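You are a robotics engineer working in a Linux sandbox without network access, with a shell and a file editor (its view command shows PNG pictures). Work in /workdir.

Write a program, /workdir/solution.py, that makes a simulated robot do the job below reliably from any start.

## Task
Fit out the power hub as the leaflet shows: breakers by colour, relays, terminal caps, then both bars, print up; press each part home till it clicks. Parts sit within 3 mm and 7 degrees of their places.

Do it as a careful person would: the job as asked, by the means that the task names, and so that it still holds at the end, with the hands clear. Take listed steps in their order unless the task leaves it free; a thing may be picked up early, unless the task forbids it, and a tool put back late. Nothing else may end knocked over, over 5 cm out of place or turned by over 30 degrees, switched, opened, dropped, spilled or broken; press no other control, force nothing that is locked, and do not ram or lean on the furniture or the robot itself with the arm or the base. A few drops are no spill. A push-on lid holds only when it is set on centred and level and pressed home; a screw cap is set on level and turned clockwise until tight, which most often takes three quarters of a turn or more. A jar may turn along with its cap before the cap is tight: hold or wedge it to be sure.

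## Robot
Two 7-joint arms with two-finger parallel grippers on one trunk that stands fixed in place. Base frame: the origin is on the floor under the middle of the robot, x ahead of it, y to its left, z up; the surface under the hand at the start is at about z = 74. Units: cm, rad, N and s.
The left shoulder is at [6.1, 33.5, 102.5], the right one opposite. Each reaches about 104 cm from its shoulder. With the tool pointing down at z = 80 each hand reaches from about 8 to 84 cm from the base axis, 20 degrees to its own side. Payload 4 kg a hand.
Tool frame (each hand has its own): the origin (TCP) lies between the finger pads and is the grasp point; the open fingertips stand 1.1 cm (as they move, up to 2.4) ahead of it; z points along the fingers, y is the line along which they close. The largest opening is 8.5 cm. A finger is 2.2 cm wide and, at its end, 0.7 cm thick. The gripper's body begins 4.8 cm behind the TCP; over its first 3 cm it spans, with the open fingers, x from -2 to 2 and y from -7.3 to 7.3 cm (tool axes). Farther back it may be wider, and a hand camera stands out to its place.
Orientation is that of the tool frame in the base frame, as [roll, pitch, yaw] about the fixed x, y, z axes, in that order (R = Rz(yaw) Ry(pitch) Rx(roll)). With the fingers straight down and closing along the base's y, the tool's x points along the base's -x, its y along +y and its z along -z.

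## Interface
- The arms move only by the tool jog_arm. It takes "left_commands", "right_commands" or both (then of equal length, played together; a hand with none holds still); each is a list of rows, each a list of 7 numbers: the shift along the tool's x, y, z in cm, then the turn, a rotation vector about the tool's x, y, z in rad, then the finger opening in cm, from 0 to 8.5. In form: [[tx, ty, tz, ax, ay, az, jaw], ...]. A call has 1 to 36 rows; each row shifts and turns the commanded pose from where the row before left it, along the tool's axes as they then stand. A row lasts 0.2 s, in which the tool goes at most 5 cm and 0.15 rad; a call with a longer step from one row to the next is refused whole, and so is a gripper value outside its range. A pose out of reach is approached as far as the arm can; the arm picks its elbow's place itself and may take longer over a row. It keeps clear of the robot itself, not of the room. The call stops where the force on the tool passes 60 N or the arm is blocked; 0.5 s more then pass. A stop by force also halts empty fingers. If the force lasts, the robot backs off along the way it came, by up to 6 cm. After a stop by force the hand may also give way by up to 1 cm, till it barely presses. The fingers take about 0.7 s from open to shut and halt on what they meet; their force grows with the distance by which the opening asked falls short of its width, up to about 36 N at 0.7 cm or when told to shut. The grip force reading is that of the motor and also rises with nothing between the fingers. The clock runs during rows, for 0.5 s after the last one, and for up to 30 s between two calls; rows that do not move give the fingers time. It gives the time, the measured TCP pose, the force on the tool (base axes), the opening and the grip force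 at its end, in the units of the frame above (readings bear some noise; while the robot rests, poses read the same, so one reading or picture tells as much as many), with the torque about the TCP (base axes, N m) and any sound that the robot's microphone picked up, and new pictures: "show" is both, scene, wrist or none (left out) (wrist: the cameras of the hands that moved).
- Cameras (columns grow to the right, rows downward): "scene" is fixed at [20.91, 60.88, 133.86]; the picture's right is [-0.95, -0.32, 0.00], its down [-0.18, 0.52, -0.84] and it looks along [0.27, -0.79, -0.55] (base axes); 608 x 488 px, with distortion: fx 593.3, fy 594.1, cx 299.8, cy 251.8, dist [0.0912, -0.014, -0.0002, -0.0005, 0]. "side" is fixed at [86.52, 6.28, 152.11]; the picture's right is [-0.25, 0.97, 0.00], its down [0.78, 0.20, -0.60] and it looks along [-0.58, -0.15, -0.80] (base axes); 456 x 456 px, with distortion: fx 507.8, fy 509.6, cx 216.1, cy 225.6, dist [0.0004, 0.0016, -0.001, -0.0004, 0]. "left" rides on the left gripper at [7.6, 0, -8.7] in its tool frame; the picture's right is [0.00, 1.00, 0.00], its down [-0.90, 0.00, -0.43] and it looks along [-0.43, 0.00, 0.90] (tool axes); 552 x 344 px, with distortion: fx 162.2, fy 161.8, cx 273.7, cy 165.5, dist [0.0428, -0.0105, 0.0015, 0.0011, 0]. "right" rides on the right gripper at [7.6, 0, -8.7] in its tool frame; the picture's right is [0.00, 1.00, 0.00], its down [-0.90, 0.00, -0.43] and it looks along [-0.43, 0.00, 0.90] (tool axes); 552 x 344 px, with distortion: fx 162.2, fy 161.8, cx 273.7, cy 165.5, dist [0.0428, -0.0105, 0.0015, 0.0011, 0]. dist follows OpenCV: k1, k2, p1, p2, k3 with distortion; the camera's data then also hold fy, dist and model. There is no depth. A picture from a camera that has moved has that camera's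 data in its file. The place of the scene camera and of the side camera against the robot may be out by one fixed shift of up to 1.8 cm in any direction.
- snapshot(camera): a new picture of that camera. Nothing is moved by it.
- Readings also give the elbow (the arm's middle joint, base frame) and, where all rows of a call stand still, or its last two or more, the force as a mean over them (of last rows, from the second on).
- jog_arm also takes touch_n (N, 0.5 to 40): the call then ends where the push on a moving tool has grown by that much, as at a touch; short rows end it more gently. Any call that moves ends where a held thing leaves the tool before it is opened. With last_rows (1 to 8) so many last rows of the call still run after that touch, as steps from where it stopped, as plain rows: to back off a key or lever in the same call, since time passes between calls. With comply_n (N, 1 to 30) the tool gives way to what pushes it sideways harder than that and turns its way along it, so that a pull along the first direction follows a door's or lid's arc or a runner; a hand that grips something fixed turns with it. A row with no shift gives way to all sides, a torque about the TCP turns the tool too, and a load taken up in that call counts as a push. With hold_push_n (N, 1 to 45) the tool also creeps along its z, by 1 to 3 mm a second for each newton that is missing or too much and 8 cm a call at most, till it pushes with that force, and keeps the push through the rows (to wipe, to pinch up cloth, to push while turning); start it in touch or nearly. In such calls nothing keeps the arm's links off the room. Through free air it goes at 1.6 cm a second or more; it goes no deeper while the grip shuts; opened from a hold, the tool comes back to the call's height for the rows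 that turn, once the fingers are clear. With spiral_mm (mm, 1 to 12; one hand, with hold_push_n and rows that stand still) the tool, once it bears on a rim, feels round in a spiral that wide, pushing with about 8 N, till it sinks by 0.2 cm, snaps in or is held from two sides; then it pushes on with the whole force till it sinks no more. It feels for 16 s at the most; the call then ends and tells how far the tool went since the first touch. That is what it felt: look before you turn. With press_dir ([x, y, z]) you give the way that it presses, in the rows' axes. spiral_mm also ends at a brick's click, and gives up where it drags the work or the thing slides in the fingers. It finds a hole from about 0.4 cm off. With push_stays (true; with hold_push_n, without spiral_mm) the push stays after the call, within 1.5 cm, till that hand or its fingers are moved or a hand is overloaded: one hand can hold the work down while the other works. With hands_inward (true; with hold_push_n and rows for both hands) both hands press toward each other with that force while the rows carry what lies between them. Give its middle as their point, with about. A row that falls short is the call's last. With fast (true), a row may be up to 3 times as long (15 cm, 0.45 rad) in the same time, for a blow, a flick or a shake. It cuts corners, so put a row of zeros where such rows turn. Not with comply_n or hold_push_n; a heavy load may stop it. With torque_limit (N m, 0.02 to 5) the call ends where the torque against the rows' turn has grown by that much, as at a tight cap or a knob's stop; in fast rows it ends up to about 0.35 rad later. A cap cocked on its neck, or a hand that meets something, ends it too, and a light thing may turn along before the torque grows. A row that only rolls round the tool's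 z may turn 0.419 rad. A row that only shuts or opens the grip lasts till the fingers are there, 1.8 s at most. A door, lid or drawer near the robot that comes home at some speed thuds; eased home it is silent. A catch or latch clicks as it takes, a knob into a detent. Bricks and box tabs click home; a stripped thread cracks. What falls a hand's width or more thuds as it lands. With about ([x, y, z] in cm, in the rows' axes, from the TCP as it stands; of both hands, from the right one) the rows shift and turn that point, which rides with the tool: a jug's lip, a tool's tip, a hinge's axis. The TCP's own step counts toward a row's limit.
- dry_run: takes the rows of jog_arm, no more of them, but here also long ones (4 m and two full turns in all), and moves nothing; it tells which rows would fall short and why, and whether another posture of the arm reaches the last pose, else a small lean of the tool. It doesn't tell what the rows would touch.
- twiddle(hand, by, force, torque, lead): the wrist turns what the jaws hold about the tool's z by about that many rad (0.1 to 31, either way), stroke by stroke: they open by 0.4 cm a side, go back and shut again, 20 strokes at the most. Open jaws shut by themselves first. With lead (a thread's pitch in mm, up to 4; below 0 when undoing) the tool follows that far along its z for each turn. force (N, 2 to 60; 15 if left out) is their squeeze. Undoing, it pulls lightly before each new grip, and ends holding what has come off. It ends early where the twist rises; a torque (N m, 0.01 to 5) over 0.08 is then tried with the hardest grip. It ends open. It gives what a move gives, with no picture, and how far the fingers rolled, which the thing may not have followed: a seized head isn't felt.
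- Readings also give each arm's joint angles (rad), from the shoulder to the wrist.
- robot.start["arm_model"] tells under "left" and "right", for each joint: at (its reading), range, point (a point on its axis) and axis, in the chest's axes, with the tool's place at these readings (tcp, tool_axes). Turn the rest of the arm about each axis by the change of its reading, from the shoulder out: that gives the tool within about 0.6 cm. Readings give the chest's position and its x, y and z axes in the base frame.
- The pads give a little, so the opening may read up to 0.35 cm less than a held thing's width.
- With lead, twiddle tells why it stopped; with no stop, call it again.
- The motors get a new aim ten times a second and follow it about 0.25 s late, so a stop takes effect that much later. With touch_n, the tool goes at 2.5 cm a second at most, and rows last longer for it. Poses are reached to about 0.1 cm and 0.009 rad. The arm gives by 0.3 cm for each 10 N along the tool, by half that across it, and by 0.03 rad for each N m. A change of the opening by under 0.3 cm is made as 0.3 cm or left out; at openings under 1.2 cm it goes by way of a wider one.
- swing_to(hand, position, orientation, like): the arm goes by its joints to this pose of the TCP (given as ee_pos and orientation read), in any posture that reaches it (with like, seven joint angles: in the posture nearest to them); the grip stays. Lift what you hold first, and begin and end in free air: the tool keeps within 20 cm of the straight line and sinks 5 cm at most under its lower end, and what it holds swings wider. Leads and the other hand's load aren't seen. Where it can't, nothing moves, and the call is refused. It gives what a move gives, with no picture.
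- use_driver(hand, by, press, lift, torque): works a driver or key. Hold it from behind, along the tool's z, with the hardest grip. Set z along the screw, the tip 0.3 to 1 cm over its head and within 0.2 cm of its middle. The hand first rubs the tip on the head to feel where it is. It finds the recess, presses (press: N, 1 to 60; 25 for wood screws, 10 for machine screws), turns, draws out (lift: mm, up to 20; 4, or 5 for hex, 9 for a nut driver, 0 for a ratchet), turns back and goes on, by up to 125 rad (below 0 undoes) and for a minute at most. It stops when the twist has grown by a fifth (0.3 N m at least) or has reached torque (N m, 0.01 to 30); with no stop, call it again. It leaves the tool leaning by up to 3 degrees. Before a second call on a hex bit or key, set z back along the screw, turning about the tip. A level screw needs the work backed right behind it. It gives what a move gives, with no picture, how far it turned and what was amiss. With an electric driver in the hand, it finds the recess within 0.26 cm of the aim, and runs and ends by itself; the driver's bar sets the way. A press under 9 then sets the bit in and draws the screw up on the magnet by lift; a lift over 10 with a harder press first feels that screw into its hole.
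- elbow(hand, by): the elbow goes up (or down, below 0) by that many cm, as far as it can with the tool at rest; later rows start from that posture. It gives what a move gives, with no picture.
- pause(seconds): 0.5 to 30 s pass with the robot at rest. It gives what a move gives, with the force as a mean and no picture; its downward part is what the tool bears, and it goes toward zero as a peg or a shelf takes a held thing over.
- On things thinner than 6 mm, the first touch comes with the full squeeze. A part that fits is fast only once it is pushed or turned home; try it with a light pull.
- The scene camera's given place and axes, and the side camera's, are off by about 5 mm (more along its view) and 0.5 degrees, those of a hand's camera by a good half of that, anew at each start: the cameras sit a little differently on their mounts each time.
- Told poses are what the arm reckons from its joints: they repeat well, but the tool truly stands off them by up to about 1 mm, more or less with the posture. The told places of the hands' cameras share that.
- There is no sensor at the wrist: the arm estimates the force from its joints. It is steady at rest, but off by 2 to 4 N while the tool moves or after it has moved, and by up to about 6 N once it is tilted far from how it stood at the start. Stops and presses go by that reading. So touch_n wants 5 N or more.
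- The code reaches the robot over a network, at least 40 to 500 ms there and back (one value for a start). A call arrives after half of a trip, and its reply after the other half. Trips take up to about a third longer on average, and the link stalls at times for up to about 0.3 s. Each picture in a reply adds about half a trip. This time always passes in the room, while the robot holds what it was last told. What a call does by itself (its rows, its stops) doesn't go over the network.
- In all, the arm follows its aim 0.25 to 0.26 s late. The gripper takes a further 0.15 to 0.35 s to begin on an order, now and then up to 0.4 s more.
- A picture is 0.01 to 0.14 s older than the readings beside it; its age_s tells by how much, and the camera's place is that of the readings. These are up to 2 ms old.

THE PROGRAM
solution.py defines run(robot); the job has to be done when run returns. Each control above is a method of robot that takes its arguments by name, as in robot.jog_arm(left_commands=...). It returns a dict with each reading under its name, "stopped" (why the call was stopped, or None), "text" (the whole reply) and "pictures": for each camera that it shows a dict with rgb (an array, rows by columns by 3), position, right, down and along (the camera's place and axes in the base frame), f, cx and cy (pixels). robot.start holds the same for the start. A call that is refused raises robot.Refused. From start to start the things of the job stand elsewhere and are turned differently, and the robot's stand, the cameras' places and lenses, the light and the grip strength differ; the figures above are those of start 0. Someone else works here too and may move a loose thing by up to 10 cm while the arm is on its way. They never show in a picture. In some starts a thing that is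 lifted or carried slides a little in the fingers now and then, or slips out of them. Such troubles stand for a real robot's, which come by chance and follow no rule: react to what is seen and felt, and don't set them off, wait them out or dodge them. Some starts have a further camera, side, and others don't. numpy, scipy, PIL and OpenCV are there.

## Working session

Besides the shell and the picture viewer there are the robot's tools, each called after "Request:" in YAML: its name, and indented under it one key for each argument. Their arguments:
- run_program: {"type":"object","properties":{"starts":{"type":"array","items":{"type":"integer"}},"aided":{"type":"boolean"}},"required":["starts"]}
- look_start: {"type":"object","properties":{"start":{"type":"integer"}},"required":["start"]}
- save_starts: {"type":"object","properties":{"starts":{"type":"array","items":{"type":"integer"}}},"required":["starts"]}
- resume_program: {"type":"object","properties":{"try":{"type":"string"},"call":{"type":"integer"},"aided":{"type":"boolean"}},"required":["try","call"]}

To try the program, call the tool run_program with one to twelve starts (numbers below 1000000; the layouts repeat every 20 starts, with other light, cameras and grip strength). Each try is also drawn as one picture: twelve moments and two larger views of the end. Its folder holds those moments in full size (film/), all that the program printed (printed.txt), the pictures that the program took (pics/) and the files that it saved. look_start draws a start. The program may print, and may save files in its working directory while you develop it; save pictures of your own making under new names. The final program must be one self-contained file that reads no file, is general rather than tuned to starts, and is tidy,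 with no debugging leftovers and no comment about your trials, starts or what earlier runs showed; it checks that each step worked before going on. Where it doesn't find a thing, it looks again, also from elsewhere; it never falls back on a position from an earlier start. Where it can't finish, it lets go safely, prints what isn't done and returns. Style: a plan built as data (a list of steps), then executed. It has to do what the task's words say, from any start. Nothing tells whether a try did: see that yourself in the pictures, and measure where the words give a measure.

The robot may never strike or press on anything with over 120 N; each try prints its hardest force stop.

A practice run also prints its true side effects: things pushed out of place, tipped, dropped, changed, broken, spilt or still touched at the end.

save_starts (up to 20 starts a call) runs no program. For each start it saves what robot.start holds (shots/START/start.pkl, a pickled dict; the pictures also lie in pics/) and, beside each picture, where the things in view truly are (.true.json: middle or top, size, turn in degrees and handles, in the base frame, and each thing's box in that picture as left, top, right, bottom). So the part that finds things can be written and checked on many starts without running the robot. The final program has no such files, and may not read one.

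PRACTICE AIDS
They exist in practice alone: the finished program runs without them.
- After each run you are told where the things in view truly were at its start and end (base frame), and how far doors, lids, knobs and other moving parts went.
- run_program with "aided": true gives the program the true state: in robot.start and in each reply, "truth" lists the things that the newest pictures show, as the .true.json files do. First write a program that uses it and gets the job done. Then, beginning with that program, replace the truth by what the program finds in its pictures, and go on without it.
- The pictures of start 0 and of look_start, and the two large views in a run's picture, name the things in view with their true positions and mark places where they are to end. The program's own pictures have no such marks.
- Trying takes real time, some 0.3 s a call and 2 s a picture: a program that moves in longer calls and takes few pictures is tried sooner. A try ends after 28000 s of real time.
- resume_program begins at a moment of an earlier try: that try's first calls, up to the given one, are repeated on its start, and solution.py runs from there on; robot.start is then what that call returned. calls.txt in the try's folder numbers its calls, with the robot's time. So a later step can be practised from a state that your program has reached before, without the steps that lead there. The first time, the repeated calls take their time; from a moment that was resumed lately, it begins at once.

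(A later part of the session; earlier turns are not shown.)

```bash
cd /workdir; ls -la . src dev runs v | head -120; cat src/a_head.py
```

```text
.:
total 44
drwxr-xr-x  9 agent agent 4096 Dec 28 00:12 .
drwxr-xr-x 22 root  root  4096 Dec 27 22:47 ..
drwxr-xr-x  2 agent agent 4096 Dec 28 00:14 dev
drwxr-xr-x  2 agent agent 4096 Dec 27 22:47 pics
drwxr-xr-x  9 agent agent 4096 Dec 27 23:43 runs
drwxr-xr-x 22 agent agent 4096 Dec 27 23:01 shots
-rw-r--r--  1 agent agent 4497 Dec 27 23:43 solution.py
drwxr-xr-x  2 agent agent 4096 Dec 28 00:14 src
drwxr-xr-x  3 agent agent 4096 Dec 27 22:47 start0
drwxr-xr-x  2 agent agent 4096 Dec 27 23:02 v

dev:
total 64
drwxr-xr-x 2 agent agent 4096 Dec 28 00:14 .
drwxr-xr-x 9 agent agent 4096 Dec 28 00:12 ..
-rw-r--r-- 1 agent agent 2063 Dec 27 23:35 base.py
-rw-r--r-- 1 agent agent 2209 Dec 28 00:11 col.py
-rw-r--r-- 1 agent agent 1654 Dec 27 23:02 geo.py
-rw-r--r-- 1 agent agent 1507 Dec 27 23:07 hubc.py
-rw-r--r-- 1 agent agent 1003 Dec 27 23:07 hubs.pkl
-rw-r--r-- 1 agent agent  361 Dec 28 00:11 hubs_true.pkl
-rw-r--r-- 1 agent agent 1025 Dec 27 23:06 hubz.py
-rw-r--r-- 1 agent agent  540 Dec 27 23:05 leaf.py
-rw-r--r-- 1 agent agent  403 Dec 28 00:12 lib.py
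-rw-r--r-- 1 agent agent  774 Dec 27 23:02 mont.py
-rw-r--r-- 1 agent agent  418 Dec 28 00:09 show.py
-rw-r--r-- 1 agent agent  616 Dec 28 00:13 t1.py
-rw-r--r-- 1 agent agent  405 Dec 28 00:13 t2.py
-rw-r--r-- 1 agent agent 1753 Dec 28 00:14 t3.py

runs:
total 36
drwxr-xr-x 9 agent agent 4096 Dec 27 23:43 .
drwxr-xr-x 9 agent agent 4096 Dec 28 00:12 ..
drwxr-xr-x 3 agent agent 4096 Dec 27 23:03 002_start15
drwxr-xr-x 4 agent agent 4096 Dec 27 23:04 003_start0
drwxr-xr-x 4 agent agent 4096 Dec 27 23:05 004_start0
drwxr-xr-x 4 agent agent 4096 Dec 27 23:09 005_start0
drwxr-xr-x 4 agent agent 4096 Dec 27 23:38 006_start0
drwxr-xr-x 4 agent agent 4096 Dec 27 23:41 007_start0
drwxr-xr-x 4 agent agent 4096 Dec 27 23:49 008_start0

src:
total 36
drwxr-xr-x 2 agent agent 4096 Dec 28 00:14 .
drwxr-xr-x 9 agent agent 4096 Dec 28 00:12 ..
-rw-r--r-- 1 agent agent 3404 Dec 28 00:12 a_head.py
-rw-r--r-- 1 agent agent 9289 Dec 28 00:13 b_hub.py
-rw-r--r-- 1 agent agent 9454 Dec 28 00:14 c_parts.py

v:
total 1928
drwxr-xr-x 2 agent agent    4096 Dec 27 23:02 .
drwxr-xr-x 9 agent agent    4096 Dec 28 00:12 ..
-rw-r--r-- 1 agent agent   94381 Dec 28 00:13 a.png
-rw-r--r-- 1 agent agent 1866192 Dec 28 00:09 b.png
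"""Fit out the power hub as its leaflet shows: breakers, relays, terminal caps, bars.

Lengths are in cm, angles in rad. The hub's own frame has u toward its far row
and v toward the terminals.
"""
from collections import namedtuple
from itertools import permutations

import cv2
import numpy as np
from scipy.optimize import least_squares
from scipy.spatial.transform import Rotation

# ------------------------------------------------------------------ the kit

TABLE = 74.0
DECK = TABLE + 3.2                      # top face of the hub
RACK = TABLE + 1.9                      # top face of a parts rack
PLATE = TABLE + 0.4                     # the hub's base plate
HUB_HALF = np.array([5.6, 12.0])
PLATE_HALF = np.array([6.9, 13.3])
NEAR, FAR = -3.0, 3.0                   # u of the two rows
BREAKER_V = (1.0, -1.4, -3.8, -6.2, -8.6)
RELAY_V, STUD_V, BAR_V = 6.2, 10.3, -3.8
BAR_HOLE = 7.0                          # from the middle of a bar to each hole

# size: the body along u, v and z as it sits on the hub; blades: what stands out below it;
# rest, mouth, home: height of the body's top where it is laid out, where the part meets
# the mouth of its seat and where it is home; bite: how far down it the fingertips reach;
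# enter: how far it is led into its seat before it is let go.
Kind = namedtuple("Kind", "name size blades rest mouth home bite enter")
BREAKER = Kind("breaker", (2.9, 0.9, 2.2), 1.2, RACK + 2.2, DECK + 3.4, DECK + 2.2, 1.0, 0.65)
RELAY = Kind("relay", (2.6, 2.6, 2.5), 1.2, RACK + 2.5, DECK + 3.7, DECK + 2.5, 1.2, 0.65)
CAP = Kind("cap", (2.2, 2.2, 2.0), 0.0, TABLE + 2.0, DECK + 3.3, DECK + 2.0, 1.4, 1.0)
BAR = Kind("bar", (1.6, 15.8, 1.0), 0.0, TABLE + 1.0, DECK + 4.2, DECK + 3.3, 0.8, 0.7)
KIND_OF = {"orange": BREAKER, "green": BREAKER, "yellow": BREAKER, "blue": RELAY,
           "red": CAP, "black": CAP, "white": BAR}

Seat = namedtuple("Seat", "colour u v")
LEAFLET = [
    [Seat(c, NEAR, v) for c, v in zip(("orange", "green", "orange", "yellow", "green"), BREAKER_V)],
    [Seat(c, FAR, v) for c, v in zip(("yellow", "orange", "green", "orange", "yellow"), BREAKER_V)],
    [Seat("blue", FAR, RELAY_V), Seat("blue", NEAR, RELAY_V)],
    [Seat("red", FAR, STUD_V), Seat("black", NEAR, STUD_V)],
    [Seat("white", FAR, BAR_V), Seat("white", NEAR, BAR_V)],
]

# Dark slits on the hub's deck (u, v, length), and the middles of its printed marks.
SLITS = ([(u + du, v, 0.85) for u in (NEAR, FAR) for du in (-0.8, 0.8) for v in BREAKER_V]
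         + [(u + du, RELAY_V + dv, 0.7) for u in (NEAR, FAR) for du in (-0.65, 0.65) for dv in (-0.8, 0.8)])
PRINTS = ([(u, v) for u in (-4.9, 4.9) for v in BREAKER_V]
          + [(0.0, v) for v in (6.9, 5.5, -0.8, -2.0, -3.2, -4.5, -5.8, -7.0)]
          + [(-1.1, STUD_V), (1.1, STUD_V)])

UP = np.array([0.0, 0.0, 1.0])


def spin(yaw):
    return Rotation.from_euler("z", yaw).as_matrix()


def wrap(angle, period=2 * np.pi):
    return (angle + period / 2) % period - period / 2


def ramp(x, zero, one):
    return np.clip((x - zero) / (one - zero), 0.0, 1.0)


class Hub(namedtuple("Hub", "x y yaw")):
    def point(self, u, v, z=DECK):
        c, s = np.cos(self.yaw), np.sin(self.yaw)
        return np.stack(np.broadcast_arrays(self.x + c * u - s * v, self.y + s * u + c * v, z), -1)

    def local(self, point):
        d = np.asarray(point)[..., :2] - (self.x, self.y)
        return d @ spin(self.yaw)[:2, :2]
```

```bash
cd /workdir; cat src/b_hub.py; cat src/c_parts.py
```

```text
# ------------------------------------------------------------------ pictures

class View:
    """A picture with its camera; fix is the shift and turn by which the camera's mount is off."""

    def __init__(self, picture, fix=np.zeros(6), white=np.ones(3)):
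        self.picture, self.white = picture, white
        left, _, right = np.linalg.svd(np.array([picture[k] for k in ("right", "down", "along")], float))
        told = left @ right
        self.axes = Rotation.from_rotvec(fix[3:]).as_matrix() @ told
        self.origin = np.asarray(picture["position"], float) + fix[:3] @ told
        self.focal = np.array([picture["f"], picture.get("fy", picture["f"])])
        self.centre = np.array([picture["cx"], picture["cy"]])
        self.dist = np.asarray(picture.get("dist", np.zeros(5)), float)
        self._rgb = None

    @property
    def rgb(self):
        if self._rgb is None:
            self._rgb = (self.picture["rgb"] / self.white).astype(np.float32)
        return self._rgb

    def project(self, points):
        q = (np.asarray(points, float) - self.origin) @ self.axes.T
        x, y = np.moveaxis(q[..., :2] / np.maximum(q[..., 2:], 1e-3), -1, 0)
        r2 = x * x + y * y
        k1, k2, p1, p2, k3 = self.dist
        bounded = np.minimum(r2, 4.5)
        gain = 1 + bounded * (k1 + bounded * (k2 + bounded * k3))
        bent = np.stack([x * gain + 2 * p1 * x * y + p2 * (r2 + 2 * x * x),
                         y * gain + 2 * p2 * x * y + p1 * (r2 + 2 * y * y)], -1)
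        return np.where(r2[..., None] < 4.5, bent * self.focal + self.centre, -999.0)

    def sample(self, image, pixels, outside=0.0):
        """The image at an array (rows, columns, 2) of pixel places."""
        return cv2.remap(image, pixels.astype(np.float32), None, cv2.INTER_LINEAR, borderValue=(outside,) * 4)

    def unhidden(self, pixels):
        """Which pixels lie in the part of the picture that the fingers never cover."""
        x, y = np.moveaxis((pixels - self.centre) / self.focal, -1, 0)
        height, width = self.picture["rgb"].shape[:2]
        inside = (pixels > 2).all(-1) & (pixels[..., 0] < width - 3) & (pixels[..., 1] < height - 3)
        return inside & (y < 0.06 + 0.3 * ramp(np.abs(x), 0.6, 1.0))


def grid(low, high, step):
    return np.meshgrid(*(np.arange(a, b + step / 2, step) for a, b in zip(low, high)), indexing="ij")


def peak(score):
    """Place of a score map's highest value, finer than its cells, and that value."""
    at = np.array(np.unravel_index(score.argmax(), score.shape))
    fine = at.astype(float)
    for axis, step in enumerate(np.eye(2, dtype=int)):
        if not 0 < at[axis] < score.shape[axis] - 1:
            return fine, 0.0
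        a, b, c = (score[tuple(at + k * step)] for k in (-1, 0, 1))
        fine[axis] += 0.5 * (a - c) / min(a - 2 * b + c, -1e-9)
    return fine, float(score.max())


# ------------------------------------------------------------------ finding the hub

DECK_CELL = 0.04
DECK_REACH = HUB_HALF + 1.2
DECK_U, DECK_V = grid(-DECK_REACH, DECK_REACH, DECK_CELL)


def drawn_slits():
    image = np.zeros(DECK_U.shape, np.float32)
    for u, v, length in SLITS:
        image += (ramp(np.abs(DECK_U - u), length / 2 + 0.02, length / 2 - 0.02)
                  * ramp(np.abs(DECK_V - v), 0.11, 0.07))
    return cv2.GaussianBlur(image, (0, 0), 0.09 / DECK_CELL)


def deck_marks(view, hub):
    """The deck as from above, with its dark marks bright; nan where it can't be seen."""
    pixels = view.project(hub.point(DECK_U, DECK_V))
    grey = cv2.GaussianBlur(view.sample(view.rgb, pixels).mean(2), (0, 0), 1.0)
    ground = cv2.morphologyEx(grey, cv2.MORPH_CLOSE, np.ones((19, 19), np.uint8))
    return np.where(view.unhidden(pixels), 1 - grey / (ground + 1), np.nan).astype(np.float32)


def match_marks(view, hub, pattern, marks, search=0.3, least=0.75):
    """Those of the marks (u, v) that the view shows, and where they seem to lie on the deck."""
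    image = deck_marks(view, hub)
    half, slack = round(0.62 / DECK_CELL), round(search / DECK_CELL)
    known, seen = [], []
    for mark in marks:
        i, j = np.round((np.array(mark[:2]) + DECK_REACH) / DECK_CELL).astype(int)
        wide = half + slack
        window = image[max(i - wide, 0):i + wide + 1, max(j - wide, 0):j + wide + 1]
        if window.shape != (2 * wide + 1,) * 2 or np.isnan(window).any():
            continue
        patch = pattern[i - half:i + half + 1, j - half:j + half + 1]
        at, score = peak(cv2.matchTemplate(window, patch, cv2.TM_CCOEFF_NORMED))
        if score > least:
            known.append(mark[:2])
            seen.append(mark[:2] + (at - slack) * DECK_CELL)
    return np.reshape(known, (-1, 2)), np.reshape(seen, (-1, 2))


def shifted_hub(hub, known, seen, about=(0.0, 0.0), stiffness=4.0):
    """The hub's pose that brings the marks to where they were seen, and how many agree.

    A camera nearer or farther than told swells the deck; the pose is exact at the place about.
    """
    target = hub.point(*seen.T)[:, :2]

    def misfit(x):
        apart = Hub(*(hub + x[:3])).point(*(known + x[3] * (known - about)).T)[:, :2] - target
        return np.r_[apart.ravel(), x[2:] * stiffness]

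    start = np.r_[-np.median(misfit(np.zeros(4))[:-2].reshape(-1, 2), 0), 0.0, 0.0]
    x = least_squares(misfit, start, loss="soft_l1", f_scale=0.03).x
    agreeing = np.linalg.norm(misfit(x)[:-2].reshape(-1, 2), axis=1) < 0.12
    return Hub(*(hub + x[:3])), int(agreeing.sum())


def lock_on_hub(view, hub):
    """A rough pose of the hub made exact by its slits, and how many of them confirm it."""
    pattern, slack = drawn_slits(), round(1.1 / DECK_CELL)
    best = (-1.0, hub)
    for turn in (0.0, -0.03, 0.03, -0.06, 0.06):
        turned = hub._replace(yaw=hub.yaw + turn)
        image = np.nan_to_num(deck_marks(view, turned))
        at, score = peak(cv2.matchTemplate(image, pattern[slack:-slack, slack:-slack], cv2.TM_CCOEFF_NORMED))
        if score > best[0]:
            best = (score, Hub(*turned.point(*(at - slack) * DECK_CELL)[:2], turned.yaw))
    known, seen = match_marks(view, best[1], pattern, SLITS, search=0.42, least=0.6)
    return shifted_hub(best[1], known, seen, stiffness=0.5) if len(known) >= 6 else (hub, 0)


def guess_hub(view, count=4):
    """Rough poses of things that look like the hub: a grey deck in a dark rim on wood."""
    cell = 0.3
    x, y = grid((20, -45), (100, 45), cell)
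    pixels = view.project(np.dstack([x, y, np.full(x.shape, DECK)]))
    rgb, seen = view.sample(view.rgb, pixels) + 4, view.unhidden(pixels)
    warmth, light = np.log(rgb[..., 0] / rgb[..., 2]), rgb.mean(2)
    wood_warmth, wood_light = np.percentile(warmth[seen], 75), np.percentile(light[seen], 75)
    neutral = ramp(wood_warmth - warmth, 0.2, 0.4) * seen
    deck = (neutral * ramp(light / wood_light, 0.45, 0.65) * ramp(light / wood_light, 1.45, 1.25)).astype(np.float32)
    wood = (ramp(wood_warmth - warmth, 0.3, 0.15) * seen).astype(np.float32)
    yaws = np.arange(-0.6, 0.61, 0.06)
    scores = []
    for yaw in yaws:
        u, v = np.moveaxis(np.abs(Hub(0, 0, yaw).local(np.dstack(grid((-18, -18), (18, 18), cell)))), -1, 0)
        out = np.maximum(u - HUB_HALF[0], v - HUB_HALF[1])
        inner, rim, outer = (mask.astype(np.float32) / mask.sum()
                             for mask in (out < 0, (out > 0) & (out < 1.2), (out > 1.8) & (out < 3.2)))
        scores.append(cv2.filter2D(deck, -1, inner - rim, borderType=cv2.BORDER_CONSTANT)
                      + 0.5 * cv2.filter2D(wood, -1, outer, borderType=cv2.BORDER_CONSTANT))
    scores, guesses = np.array(scores), []
    for _ in range(count):
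        k, i, j = np.unravel_index(scores.argmax(), scores.shape)
        guesses.append(Hub(x[i, j], y[i, j], yaws[k]))
        scores[:, np.hypot(x - x[i, j], y - y[i, j]) < 1.5] = 0
    return guesses


def calibrate(pictures, hub):
    """The camera's mounting error and the hub's pose from several views, or None if they disagree."""
    pattern, sightings = drawn_slits(), []
    for picture in pictures:
        view = View(picture)
        rough, count = lock_on_hub(view, hub)
        if count >= 8:
            known, seen = match_marks(view, rough, pattern, SLITS, search=0.42)
            sightings.append((picture, known, view.project(rough.point(*seen.T))))
    if len(sightings) < 3:
        return None

    def pixel_errors(x):
        errors = []
        for (picture, known, pixels), sag in zip(sightings, x[9:].reshape(-1, 3)):
            errors.append(View(picture, x[:6]).project(Hub(*x[6:9]).point(*known.T) + sag) - pixels)
        return np.concatenate(errors).ravel()

    def misfit(x):
        return np.r_[pixel_errors(x) / 0.25, x[:3] / 0.5, x[3:6] / 0.008, x[9:] / 0.04]

    x = least_squares(misfit, np.r_[np.zeros(6), hub, np.zeros(3 * len(sightings))]).x
    x = least_squares(misfit, x, loss="soft_l1", f_scale=2.0).x
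    if np.median(np.abs(pixel_errors(x))) > 0.5:
        return None
    return x[:6], Hub(*x[6:9])


def deck_white(view, hub):
    """The camera's colour cast, from the grey of the deck."""
    pixels = view.project(hub.point(*grid((-4.5, -9), (4.5, 9), 0.5)))
    grey = np.median(view.sample(view.rgb, pixels)[view.unhidden(pixels)], 0)
    return grey / grey.mean()


# ------------------------------------------------------------------ finding the parts

class Part(namedtuple("Part", "colour centre axes")):
    """A part's body: its middle, and its u, v and z axes as columns."""

    @property
    def kind(self):
        return KIND_OF[self.colour]

    @property
    def yaw(self):
        level = 0 if abs(self.axes[2, 0]) < 0.7 else 1
        return np.arctan2(self.axes[1, level], self.axes[0, level]) - level * np.pi / 2

    @property
    def top(self):
        return self.centre + self.axes[:, 2] * self.kind.size[2] / 2

    def place(self, points):
        return self.centre + np.asarray(points) @ self.axes.T

    def moved(self, twist):
        return Part(self.colour, self.centre + twist[:3], Rotation.from_rotvec(twist[3:]).as_matrix() @ self.axes)

    def corners(self):
        half = np.array(self.kind.size) / 2
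        if self.kind is CAP:
            around = np.arange(24) * np.pi / 12
            return np.array([(r * np.cos(a), r * np.sin(a), z) for a in around
                             for r, z in ((half[0], -half[2]), (half[0], half[2] - 0.15), (half[0] - 0.1, half[2]))])
        return half * np.array([(a, b, c) for a in (-1, 1) for b in (-1, 1) for c in (-1, 1)])


def upright(colour, xy, top, yaw):
    return Part(colour, np.r_[xy[:2], top - KIND_OF[colour].size[2] / 2], spin(yaw))


def colour_map(view, colour):
    """For each pixel, from 0 to 1, how much it has this colour."""
    hue, sat, val = np.moveaxis(cv2.cvtColor(cv2.GaussianBlur(view.rgb, (0, 0), 0.5), cv2.COLOR_RGB2HSV), -1, 0)
    hue = (hue + 60) % 360 - 60

    def band(a, b, c, d):
        return ramp(hue, a, b) * ramp(hue, d, c)

    wood = band(26, 31, 43, 47) * ramp(sat, 0.25, 0.33) * ramp(sat, 0.66, 0.58)
    light = val / (np.median(val[wood > 0.5]) if (wood > 0.5).sum() > 200 else 170.0)
    lit = ramp(val, 12, 25)
    maps = {
        "wood": lambda: band(22, 26, 45, 52) * ramp(sat, 0.2, 0.3) * ramp(sat, 0.8, 0.68),
        "orange": lambda: lit * np.maximum(band(8, 12, 24, 28) * ramp(sat, 0.62, 0.76),
                                           band(8, 11, 20, 24) * ramp(sat, 0.35, 0.45) * ramp(light, 0.9, 1.1)),
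        "yellow": lambda: lit * np.maximum(band(35, 40, 55, 65) * ramp(sat, 0.58, 0.72),
                                           band(42, 45, 55, 65) * ramp(sat, 0.35, 0.45) * ramp(light, 1.0, 1.15)),
        "green": lambda: lit * band(65, 95, 160, 175) * ramp(sat, 0.18, 0.32),
        "blue": lambda: lit * band(185, 205, 250, 270) * ramp(sat, 0.16, 0.28),
        "red": lambda: lit * band(-25, -15, 8, 15) * ramp(sat, 0.38, 0.52),
        "black": lambda: ramp(light, 0.58, 0.42) * ramp(sat * light, 0.13, 0.08) * ramp(sat, 0.5, 0.38),
        "white": lambda: ramp(light, 0.55, 0.75) * ramp(sat, 0.28, 0.18),
    }
    return maps[colour]().astype(np.float32)


def outline(view, part, spacing=0.15):
    """Points of the part's outline in its own frame, with their pixels and outward normals."""
    corners = part.corners()
    q = (part.place(corners) - view.origin) @ view.axes.T
    flat = q[:, :2] / np.maximum(q[:, 2:], 1.0)
    hull = corners[cv2.convexHull((flat * 1000).astype(np.float32), returnPoints=False).ravel()]
    points, ahead = [], []
    for a, b in zip(hull, np.roll(hull, -1, 0)):
        length = np.linalg.norm(b - a)
        count = int(min(max(length / spacing, 1), 40))
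        along = a + np.outer((np.arange(count) + 0.5) / count, b - a)
        points.append(along)
        ahead.append(along + 0.01 * (b - a) / length)
    points = np.concatenate(points)
    pixels = view.project(part.place(points))
    tangent = view.project(part.place(np.concatenate(ahead))) - pixels
    return points, pixels, tangent[:, ::-1] * (1, -1) / (np.linalg.norm(tangent, axis=1, keepdims=True) + 1e-9)


def likeness(view, part, tint, wood=None):
    """How well the part's outline encloses the colour, from 0 to 1; with wood, it must lie on wood."""
    pixels = outline(view, part, 0.5)[1]
    if view.unhidden(pixels).mean() < 0.4 or pixels.min() < -200:
        return 0.0
    low = np.maximum(pixels.min(0).astype(int) - 7, 0)
    high = np.minimum(pixels.max(0).astype(int) + 9, tint.shape[::-1])
    window = np.s_[low[1]:high[1], low[0]:high[0]]
    fine = np.zeros(((high - low) * 4)[::-1], np.uint8)
    cv2.fillConvexPoly(fine, cv2.convexHull(np.round((pixels - low) * 4 + 1.5).astype(np.int32)), 255)
    inside = cv2.resize(fine, tuple(high - low), interpolation=cv2.INTER_AREA) / 255.0
    seen = view.unhidden(np.dstack(np.meshgrid(np.arange(low[0], high[0]), np.arange(low[1], high[1]))))
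    away = cv2.distanceTransform((inside < 0.5).astype(np.uint8), cv2.DIST_L2, 3)
    near, colour = seen & (away < 4), tint[window]
    score = np.minimum(inside, colour)[near].sum() / (np.maximum(inside, colour)[near].sum() + 1e-6)
    ring = seen & (away > 2.5) & (away < 6.5)
    if wood is not None and ring.any():
        score *= ramp(wood[window][ring].mean(), 0.1, 0.35)
    return float(score)


def edge_offsets(view, tint, pixels, normals, reach):
    """How far along each normal the colour's edge lies, and how clear it is."""
    steps = np.arange(-reach - 2, reach + 2.1, 0.5)
    rays = pixels[:, None] + normals[:, None] * steps[None, :, None]
    rgb, colour = view.sample(view.rgb, rays), view.sample(tint, rays)
    change = np.linalg.norm(rgb[:, 4:] - rgb[:, :-4], axis=2)
    leaves = np.clip(colour[:, :-8] - colour[:, 8:], 0, 1)
    crest = (change[:, 2:-2] >= change[:, 1:-3]) & (change[:, 2:-2] >= change[:, 3:-1])
    merit = crest * np.sqrt(change[:, 2:-2]) * (leaves + 0.1) * np.exp(-0.5 * (steps[4:-4] / reach) ** 2)
    best, each = merit.argmax(1), np.arange(len(pixels))
    a, b, c = (change[each, best + 2 + k] for k in (-1, 0, 1))
    offset = steps[best + 4] + 0.25 * np.clip((a - c) / np.minimum(a - 2 * b + c, -1e-6), -1, 1)
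    return offset, ramp(b, 10, 40) * (0.3 + 0.7 * leaves[each, best]) * crest[each, best]


def fit_outline(view, part, tint, freedoms, reaches=(4.0, 2.5, 1.5), between_fingers=False):
    """The part moved onto its outline in the picture, and the share of the outline that agrees.

    freedoms: the twists (shift, turn) by which it may be off, each as long as it is likely to be.
    """
    freedoms = np.array(freedoms, float)
    x, agreeing = np.zeros(len(freedoms)), 0.0
    for reach in reaches:
        points, pixels, normals = outline(view, part.moved(x @ freedoms))
        offset, weight = edge_offsets(view, tint, pixels, normals, reach)
        seen = np.ones(len(pixels), bool) if between_fingers else view.unhidden(pixels)
        target, weight = pixels + normals * offset[:, None], weight * seen
        for _ in range(4):
            def across(y):
                return ((view.project(part.moved(y @ freedoms).place(points)) - target) * normals).sum(1)

            error = across(x)
            slope = np.array([(across(x + 0.01 * e) - error) / 0.01 for e in np.eye(len(x))]).T
            trust = weight / (1 + (error / (0.35 * reach)) ** 2) / 0.6 ** 2
            x = x - np.linalg.solve(slope.T @ (slope * trust[:, None]) + np.eye(len(x)), slope.T @ (trust * error) + x)
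        agreeing = ((np.abs(error) < 0.9) & (weight > 0.15)).sum() / max(seen.sum(), 1)
    return part.moved(x @ freedoms), float(agreeing)


def shift(direction, by):
    return np.r_[np.asarray(direction) * by, 0, 0, 0]


def turn(axis, by):
    return np.r_[0, 0, 0, np.asarray(axis) * by]


LEVEL_FREEDOMS = (shift((1, 0, 0), 1.0), shift((0, 1, 0), 1.0), turn(UP, 0.3))


def colour_spots(view, tint, colour, hub):
    """Places on the bench in front of and beside the hub where the colour gathers."""
    kind, cell = KIND_OF[colour], 0.2
    u, v = grid((-36, -42), (16, 42), cell)
    points = hub.point(u, v, kind.rest - kind.size[2] / 2)
    pixels = view.project(points)
    flat = view.sample(tint, pixels) * view.unhidden(pixels)
    if kind is BAR:
        responses = []
        for yaw in np.arange(0, np.pi, np.pi / 36):
            a, b = np.moveaxis(np.abs(Hub(0, 0, yaw).local(np.dstack(grid((-9.6,) * 2, (9.6,) * 2, cell)))), -1, 0)
            inner, outer = (a < 0.7) & (b < 7.8), (a < 1.9) & (b < 9.2) & ((a > 1.3) | (b > 8.3))
            responses.append(cv2.filter2D(flat, -1, (inner / inner.sum() - outer / outer.sum()).astype(np.float32)))
        response, least, apart = np.max(responses, 0), 0.45, 13
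    else:
        response = cv2.GaussianBlur(flat, (0, 0), 0.6 / cell) - cv2.GaussianBlur(flat, (0, 0), 1.8 / cell)
        least, apart = 0.17, 11
    tops = (response >= cv2.dilate(response, np.ones((apart, apart), np.uint8))) & (response > least)
    return points[tops][np.argsort(-response[tops])][:14]


def best_guess(view, tint, poses):
    return max(poses, key=lambda part: likeness(view, part, tint))


def find_parts(view, colour, hub):
    """The loose parts of a colour that the view shows, as (likeness, part)."""
    kind, tint, wood = KIND_OF[colour], colour_map(view, colour), colour_map(view, "wood")
    turns = {BREAKER: np.arange(12) / 12, RELAY: np.arange(4) / 8, CAP: [0.0], BAR: np.arange(36) / 36}[kind]
    found = []
    for spot in colour_spots(view, tint, colour, hub):
        part = best_guess(view, tint, [upright(colour, spot, kind.rest, np.pi * t) for t in turns])
        part, _ = fit_outline(view, part, tint, LEVEL_FREEDOMS)
        found.append((likeness(view, part, tint, wood), part))
    return found
```

```bash
cd /workdir; cat dev/lib.py dev/base.py dev/t3.py dev/mont.py; cat solution.py | tail -150
```

```text
import glob,json,pickle,cv2,numpy as np,time,sys
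src=''.join(open(f).read() for f in sorted(glob.glob('/workdir/src/[a-z]_*.py')))
exec(compile(src,'sol','exec'))
from mont import mont
np.set_printoptions(precision=3,suppress=True,linewidth=160)
def pic(f):
    p=json.load(open(f[:-4]+'.json')); p['rgb']=cv2.imread(f)[...,::-1].copy(); return p
HT=pickle.load(open('/workdir/dev/hubs_true.pkl','rb'))
import numpy as np, cv2, json, pickle, time
from scipy.spatial.transform import Rotation as Rot
def down(yaw=0.0,pitch=0.0):
    return Rot.from_euler('z',yaw).as_matrix()@Rot.from_euler('y',-pitch).as_matrix()@np.diag([-1.,1,-1])
class Bot:
    def __init__(s,robot):
        s.r=robot; s.last=robot.start; s.jaw={'left':8.5,'right':8.5}; s.cmd={h:s.pose(h) for h in s.jaw}
    def pose(s,h):
        return np.array(s.last[h+'_ee_pos'],float),Rot.from_euler('xyz',s.last[h+'_orientation']).as_matrix()
    def sync(s,h): s.cmd[h]=s.pose(h)
    def rows(s,p0,R0,p,R,jaw,step=4.5,turn=0.14):
        rv=Rot.from_matrix(R0.T@R).as_rotvec(); d=np.array(p)-p0
        n=int(max(1,np.ceil(np.linalg.norm(d)/step),np.ceil(np.linalg.norm(rv)/turn)))
        out=[]
        for i in range(n):
            Ri=R0@Rot.from_rotvec(rv*i/n).as_matrix()
            out.append([*(Ri.T@d/n),*(rv/n),jaw])
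        return [[float(x) for x in r] for r in out]
    def jog(s,h,rows,**k):
        s.last=s.r.jog_arm(**{h+'_commands':rows},**k); return s.last
    def go(s,h,p,R=None,jaw=None,step=4.5,hold=0,say=False,**k):
        p0,R0=s.cmd[h]; p=np.array(p,float)
        if R is None: R=R0
        if jaw is not None: s.jaw[h]=jaw
        rows=s.rows(p0,R0,p,R,s.jaw[h],step)+[[0,0,0,0,0,0,s.jaw[h]]]*hold
        while rows:
            s.jog(h,rows[:36],**k); rows=rows[36:]
        s.cmd[h]=(p,R); l=s.last
        if say: s.say(h)
        return l
    def say(s,h,tag=''):
        q,Q=s.pose(h); p,R=s.cmd[h]; l=s.last
        print(tag,h[0],np.round(p,2),'err',np.round(q-p,2),np.round(Rot.from_matrix(Q@R.T).as_rotvec(),3),'F',l.get(h+'_mean force',l[h+'_contact_force']),'gap',l[h+'_finger_gap'],l['stopped'] or '',extra(l) or '')
    def snap(s,c):
        return s.r.snapshot(camera=c)
def near(truth,p):
    t=min(truth,key=lambda t:np.linalg.norm(np.array(t['centre'])-p)); return t['name'],t['centre'],t['yaw'],t['tilt']
def extra(l):
    return [x for x in l['text'].split('\n') if not x.startswith(('left_','right_','chest','clock','left joints','right joints'))]
from lib import *
import collections
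COL={'relay':'blue','retaining bar':'white'}
col=lambda t:COL.get(t['name'],t['name'].split()[0])
good=collections.defaultdict(list);bad=collections.defaultdict(list);t0=time.time()
for s in range(20):
    P=pickle.load(open(f'../shots/{s}/start.pkl','rb'))['pictures']; hub=Hub(*HT[s],0)
    T={}
    for k in P:
        for t in json.load(open(f'../shots/{s}/pics/000_{k}.true.json'))['things']: T[tuple(t['centre'])]=t
    T=list(T.values())
    for k in ('left','right'):
        v=View(P[k]); px=v.project(hub.point(*grid((-4.5,-9),(4.5,9),.5)))
        if v.unhidden(px).mean()<.2: continue
        v=View(P[k],white=deck_white(v,hub))
        for c in KIND_OF:
            F=find_parts(v,c,hub); used=set()
            for t in T:
                if col(t)!=c: continue
                p=np.array(t['centre']); 
                d=[np.linalg.norm(f.centre[:2]-p[:2]) for _,f in F]
                hit=bool(d) and min(d)<1.5
                used|={i for i,x in enumerate(d) if x<1.5}
                if not v.unhidden(v.project(p+[2,0,2])) or abs(p[1]-v.origin[1])>30: continue
                if hit:
                    sc,f=F[int(np.argmin(d))]; good[c].append((sc,min(d),abs(np.degrees(wrap(f.yaw-np.radians(t['yaw'])-np.pi/2,np.pi/(2 if c=='blue' else 1))))))
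                    if sc<.45: print('low',s,k,c,p,round(sc,2))
                else: print('miss',s,k,c,p)
            for i,(sc,f) in enumerate(F):
                if i not in used and sc>.35: bad[c].append((round(sc,2),s,k[0],hub.local(f.centre).round().tolist()))
for c in good: print(c,len(good[c]),np.percentile(good[c],[0,10,50,100],axis=0).T.round(2).tolist(),'\n   bad',len(bad[c]),sorted(bad[c],reverse=True)[:8])
print(time.time()-t0)
import cv2,sys,numpy as np
def mont(ims,cols,out=None,scale=1):
    h=max(i.shape[0] for i in ims);w=max(i.shape[1] for i in ims)
    rows=(len(ims)+cols-1)//cols
    M=np.zeros((rows*h,cols*w,3),np.uint8)
    for k,i in enumerate(ims):
        if i.ndim==2: i=np.dstack([i]*3)
        M[k//cols*h:k//cols*h+i.shape[0],k%cols*w:k%cols*w+i.shape[1]]=i
    if scale!=1: M=cv2.resize(M,None,fx=scale,fy=scale,interpolation=cv2.INTER_CUBIC if scale>1 else cv2.INTER_AREA)
    if out: cv2.imwrite(out,M)
    return M
if __name__=='__main__':
    out=sys.argv[1];cols=int(sys.argv[2]);sc=float(sys.argv[3])
    ims=[]
    for f in sys.argv[4:]:
        i=cv2.imread(f); cv2.putText(i,'/'.join(f.split('/')[-3:]),(3,12),0,.4,(0,255,255),1); ims.append(i)
    mont(ims,cols,out,sc)
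import numpy as np, cv2, json, pickle, time
from scipy.spatial.transform import Rotation as Rot
def down(yaw=0.0,pitch=0.0):
    return Rot.from_euler('z',yaw).as_matrix()@Rot.from_euler('y',-pitch).as_matrix()@np.diag([-1.,1,-1])
class Bot:
    def __init__(s,robot):
        s.r=robot; s.last=robot.start; s.jaw={'left':8.5,'right':8.5}; s.cmd={h:s.pose(h) for h in s.jaw}
    def pose(s,h):
        return np.array(s.last[h+'_ee_pos'],float),Rot.from_euler('xyz',s.last[h+'_orientation']).as_matrix()
    def sync(s,h): s.cmd[h]=s.pose(h)
    def rows(s,p0,R0,p,R,jaw,step=4.5,turn=0.14):
        rv=Rot.from_matrix(R0.T@R).as_rotvec(); d=np.array(p)-p0
        n=int(max(1,np.ceil(np.linalg.norm(d)/step),np.ceil(np.linalg.norm(rv)/turn)))
        out=[]
        for i in range(n):
            Ri=R0@Rot.from_rotvec(rv*i/n).as_matrix()
            out.append([*(Ri.T@d/n),*(rv/n),jaw])
        return [[float(x) for x in r] for r in out]
    def jog(s,h,rows,**k):
        s.last=s.r.jog_arm(**{h+'_commands':rows},**k); return s.last
    def go(s,h,p,R=None,jaw=None,step=4.5,hold=0,say=False,**k):
        p0,R0=s.cmd[h]; p=np.array(p,float)
        if R is None: R=R0
        if jaw is not None: s.jaw[h]=jaw
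        rows=s.rows(p0,R0,p,R,s.jaw[h],step)+[[0,0,0,0,0,0,s.jaw[h]]]*hold
        while rows:
            s.jog(h,rows[:36],**k); rows=rows[36:]
        s.cmd[h]=(p,R); l=s.last
        if say: s.say(h)
        return l
    def say(s,h,tag=''):
        q,Q=s.pose(h); p,R=s.cmd[h]; l=s.last
        print(tag,h[0],np.round(p,2),'err',np.round(q-p,2),np.round(Rot.from_matrix(Q@R.T).as_rotvec(),3),'F',l.get(h+'_mean force',l[h+'_contact_force']),'gap',l[h+'_finger_gap'],l['stopped'] or '',extra(l) or '')
    def snap(s,c):
        return s.r.snapshot(camera=c)
def near(truth,p):
    t=min(truth,key=lambda t:np.linalg.norm(np.array(t['centre'])-p)); return t['name'],t['centre'],t['yaw'],t['tilt']
def extra(l):
    return [x for x in l['text'].split('\n') if not x.startswith(('left_','right_','chest','clock','left joints','right joints'))]
def run(robot):
    b=Bot(robot); T=robot.start['truth']
    park={'left':[42,22,106],'right':[42,-28,106]}
    H=np.array([52.5,-6.0])
    def find(n,x,y): return min((t for t in T if n in t['name']),key=lambda t:np.hypot(t['centre'][0]-x,t['centre'][1]-y))
    V=[1,-1.4,-3.8,-6.2,-8.6]
    jobs=[('orange',50,17,-3,V[0]),('green',42,17,-3,V[1]),('orange',46,17,-3,V[2]),('yellow',44,-27,-3,V[3]),('green',36,-27,-3,V[4]),
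      ('yellow',38,17,3,V[0]),('orange',34,17,3,V[1]),('green',32,-27,3,V[2]),('orange',48,-27,3,V[3]),('yellow',40,-27,3,V[4]),
      ('relay',54,-27,-3,6.2),('relay',55,17,3,6.2),('red',35,9,3,10.35),('black',32,-17,-3,10.35),('bar',41,-8,3,-3.8),('bar',33,-4,-3,-3.8)]
    cur=None
    for n,x,y,u,v in jobs:
        t=find(n,x,y); c=np.array(t['centre']); h='left' if c[1]>0 else 'right'; sg=1 if h=='left' else -1
        o='left' if h=='right' else 'right'
        if h!=cur: b.go(o,b.cmd[o][0]*[1,1,0]+[0,0,92]) if cur else 0; b.go(o,[40,-sg*30,106],down(-sg*0.3)); cur=h
        yaw=np.radians(t['yaw']); top=t['foot_top_z'][1]; foot=t['foot_top_z'][0]
        if n=='bar': gy=yaw; py=-np.pi/2; w=1.6; z=74.15+2.35; rim=80.4; seat=79.6
        elif n in('red','black'): gy=py=sg*0.0; w=2.2; z=top-1.3+2.35; rim=78.6; seat=77.2
        else: gy=yaw+sg*np.pi/2; py=0; w=2.6 if n=='relay' else 0.9; z=top-0.9+2.35; rim=77.2; seat=76.0
        b.go(h,[c[0],c[1],z+5],down(gy),jaw=w+1.4,hold=2); b.snap(h)
        b.go(h,[c[0],c[1],z],hold=2,step=2)
        b.go(h,[c[0],c[1],z],jaw=0,hold=5); b.say(h,'== '+n+' grip'); b.snap(h)
        b.go(h,[c[0],c[1],z+3],step=1.5); b.go(h,[c[0],c[1],87],hold=1); b.snap(h)
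        P=[H[0]+u,H[1]+v]; off=z-foot
        b.go(h,[*P,87],down(py))
        b.go(h,[*P,rim+off+0.8],hold=2); r=b.snap(h); print('  held',near(r['truth'],b.pose(h)[0]-[0,0,3]),b.pose(h)[0])
        log=[]
        for f in np.r_[rim-0.3,rim-.6,np.arange(seat+0.2,seat-2.3,-0.3)]:
            l=b.go(h,[*P,f+off],hold=3,step=.4); log.append(f"{b.pose(h)[0][2]-off:.2f}/{l[h+'_mean force'][2]:.0f}"+('*'+str(extra(l)) if extra(l) else '')+(l['stopped'] or ''))
            if extra(l) or l[h+'_mean force'][2]>44: break
        print('  ',' '.join(log))
        b.go(h,[*P,b.pose(h)[0][2]],hold=2); b.go(h,b.cmd[h][0],jaw=w+.5,hold=3); b.say(h,'  open')
        b.go(h,[*P,88],hold=1,step=2); r=b.snap(h); print('  end',near(r['truth'],[*P,78]))
    b.go(h,[50,-8,92],down(),jaw=8.5);b.snap(h)
```

```bash
cd /workdir; python3 dev/mont.py v/a.png 2 1.3 start0/pics/000_scene.png start0/pics/000_side.png start0/pics/000_left.png start0/pics/000_right.png; ls runs/008_start0/pics | head -20; ls runs/008_start0/pics | wc -l; cat shots/0/pics/000_left.true.json | head -c 1500
```

```text
000_left.json
000_left.png
000_right.json
000_right.png
000_scene.json
000_scene.png
000_side.json
000_side.png
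003_left.json
003_left.png
007_left.json
007_left.png
010_left.json
010_left.png
014_left.json
014_left.png
030_left.json
030_left.png
033_left.json
033_left.png
170
{"time_s": 0.0, "things": [{"name": "relay", "centre": [55.6, 17.1, 76.5], "size": [2.6, 2.6, 3.7], "yaw": 1.0, "tilt": 0, "foot_top_z": [74.7, 78.4], "box": [293, 161, 305, 174]}, {"name": "relay", "centre": [54.0, -27.3, 76.5], "size": [2.6, 2.6, 3.7], "yaw": 0.0, "tilt": 0, "foot_top_z": [74.7, 78.4], "box": [108, 154, 131, 167]}, {"name": "orange breaker", "centre": [46.0, 16.9, 76.4], "size": [0.9, 2.9, 3.4], "yaw": 1.0, "tilt": 0, "foot_top_z": [74.7, 78.1], "box": [294, 127, 309, 133]}, {"name": "green breaker", "centre": [36.4, -27.3, 76.4], "size": [0.9, 2.9, 3.4], "yaw": 0.0, "tilt": 0, "foot_top_z": [74.7, 78.1], "box": [72, 78, 99, 83]}, {"name": "orange breaker", "centre": [34.0, 16.7, 76.4], "size": [0.9, 2.9, 3.4], "yaw": 1.0, "tilt": 0, "foot_top_z": [74.7, 78.1], "box": [297, 67, 314, 73]}, {"name": "yellow breaker", "centre": [44.4, -27.3, 76.4], "size": [0.9, 2.9, 3.4], "yaw": 0.0, "tilt": 0, "foot_top_z": [74.7, 78.1], "box": [92, 118, 115, 124]}, {"name": "green breaker", "centre": [32.4, -27.3, 76.4], "size": [0.9, 2.9, 3.4], "yaw": 0.0, "tilt": 0, "foot_top_z": [74.7, 78.1], "box": [61, 53, 89, 61]}, {"name": "yellow breaker", "centre": [38.0, 16.8, 76.4], "size": [0.9, 2.9, 3.4], "yaw": 1.0, "tilt": 0, "foot_top_z": [74.7, 78.1], "box": [296, 90, 312, 95]}, {"name": "orange breaker", "centre": [48.4, -27.3, 76.4], "size": [0.9, 2.9, 3.4], "yaw": 0.0, "tilt": 0, "foot_top_z": [74.7, 78.1], "box": [100, 135, 122, 141]}, {"name": "green breaker", "centre"
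```

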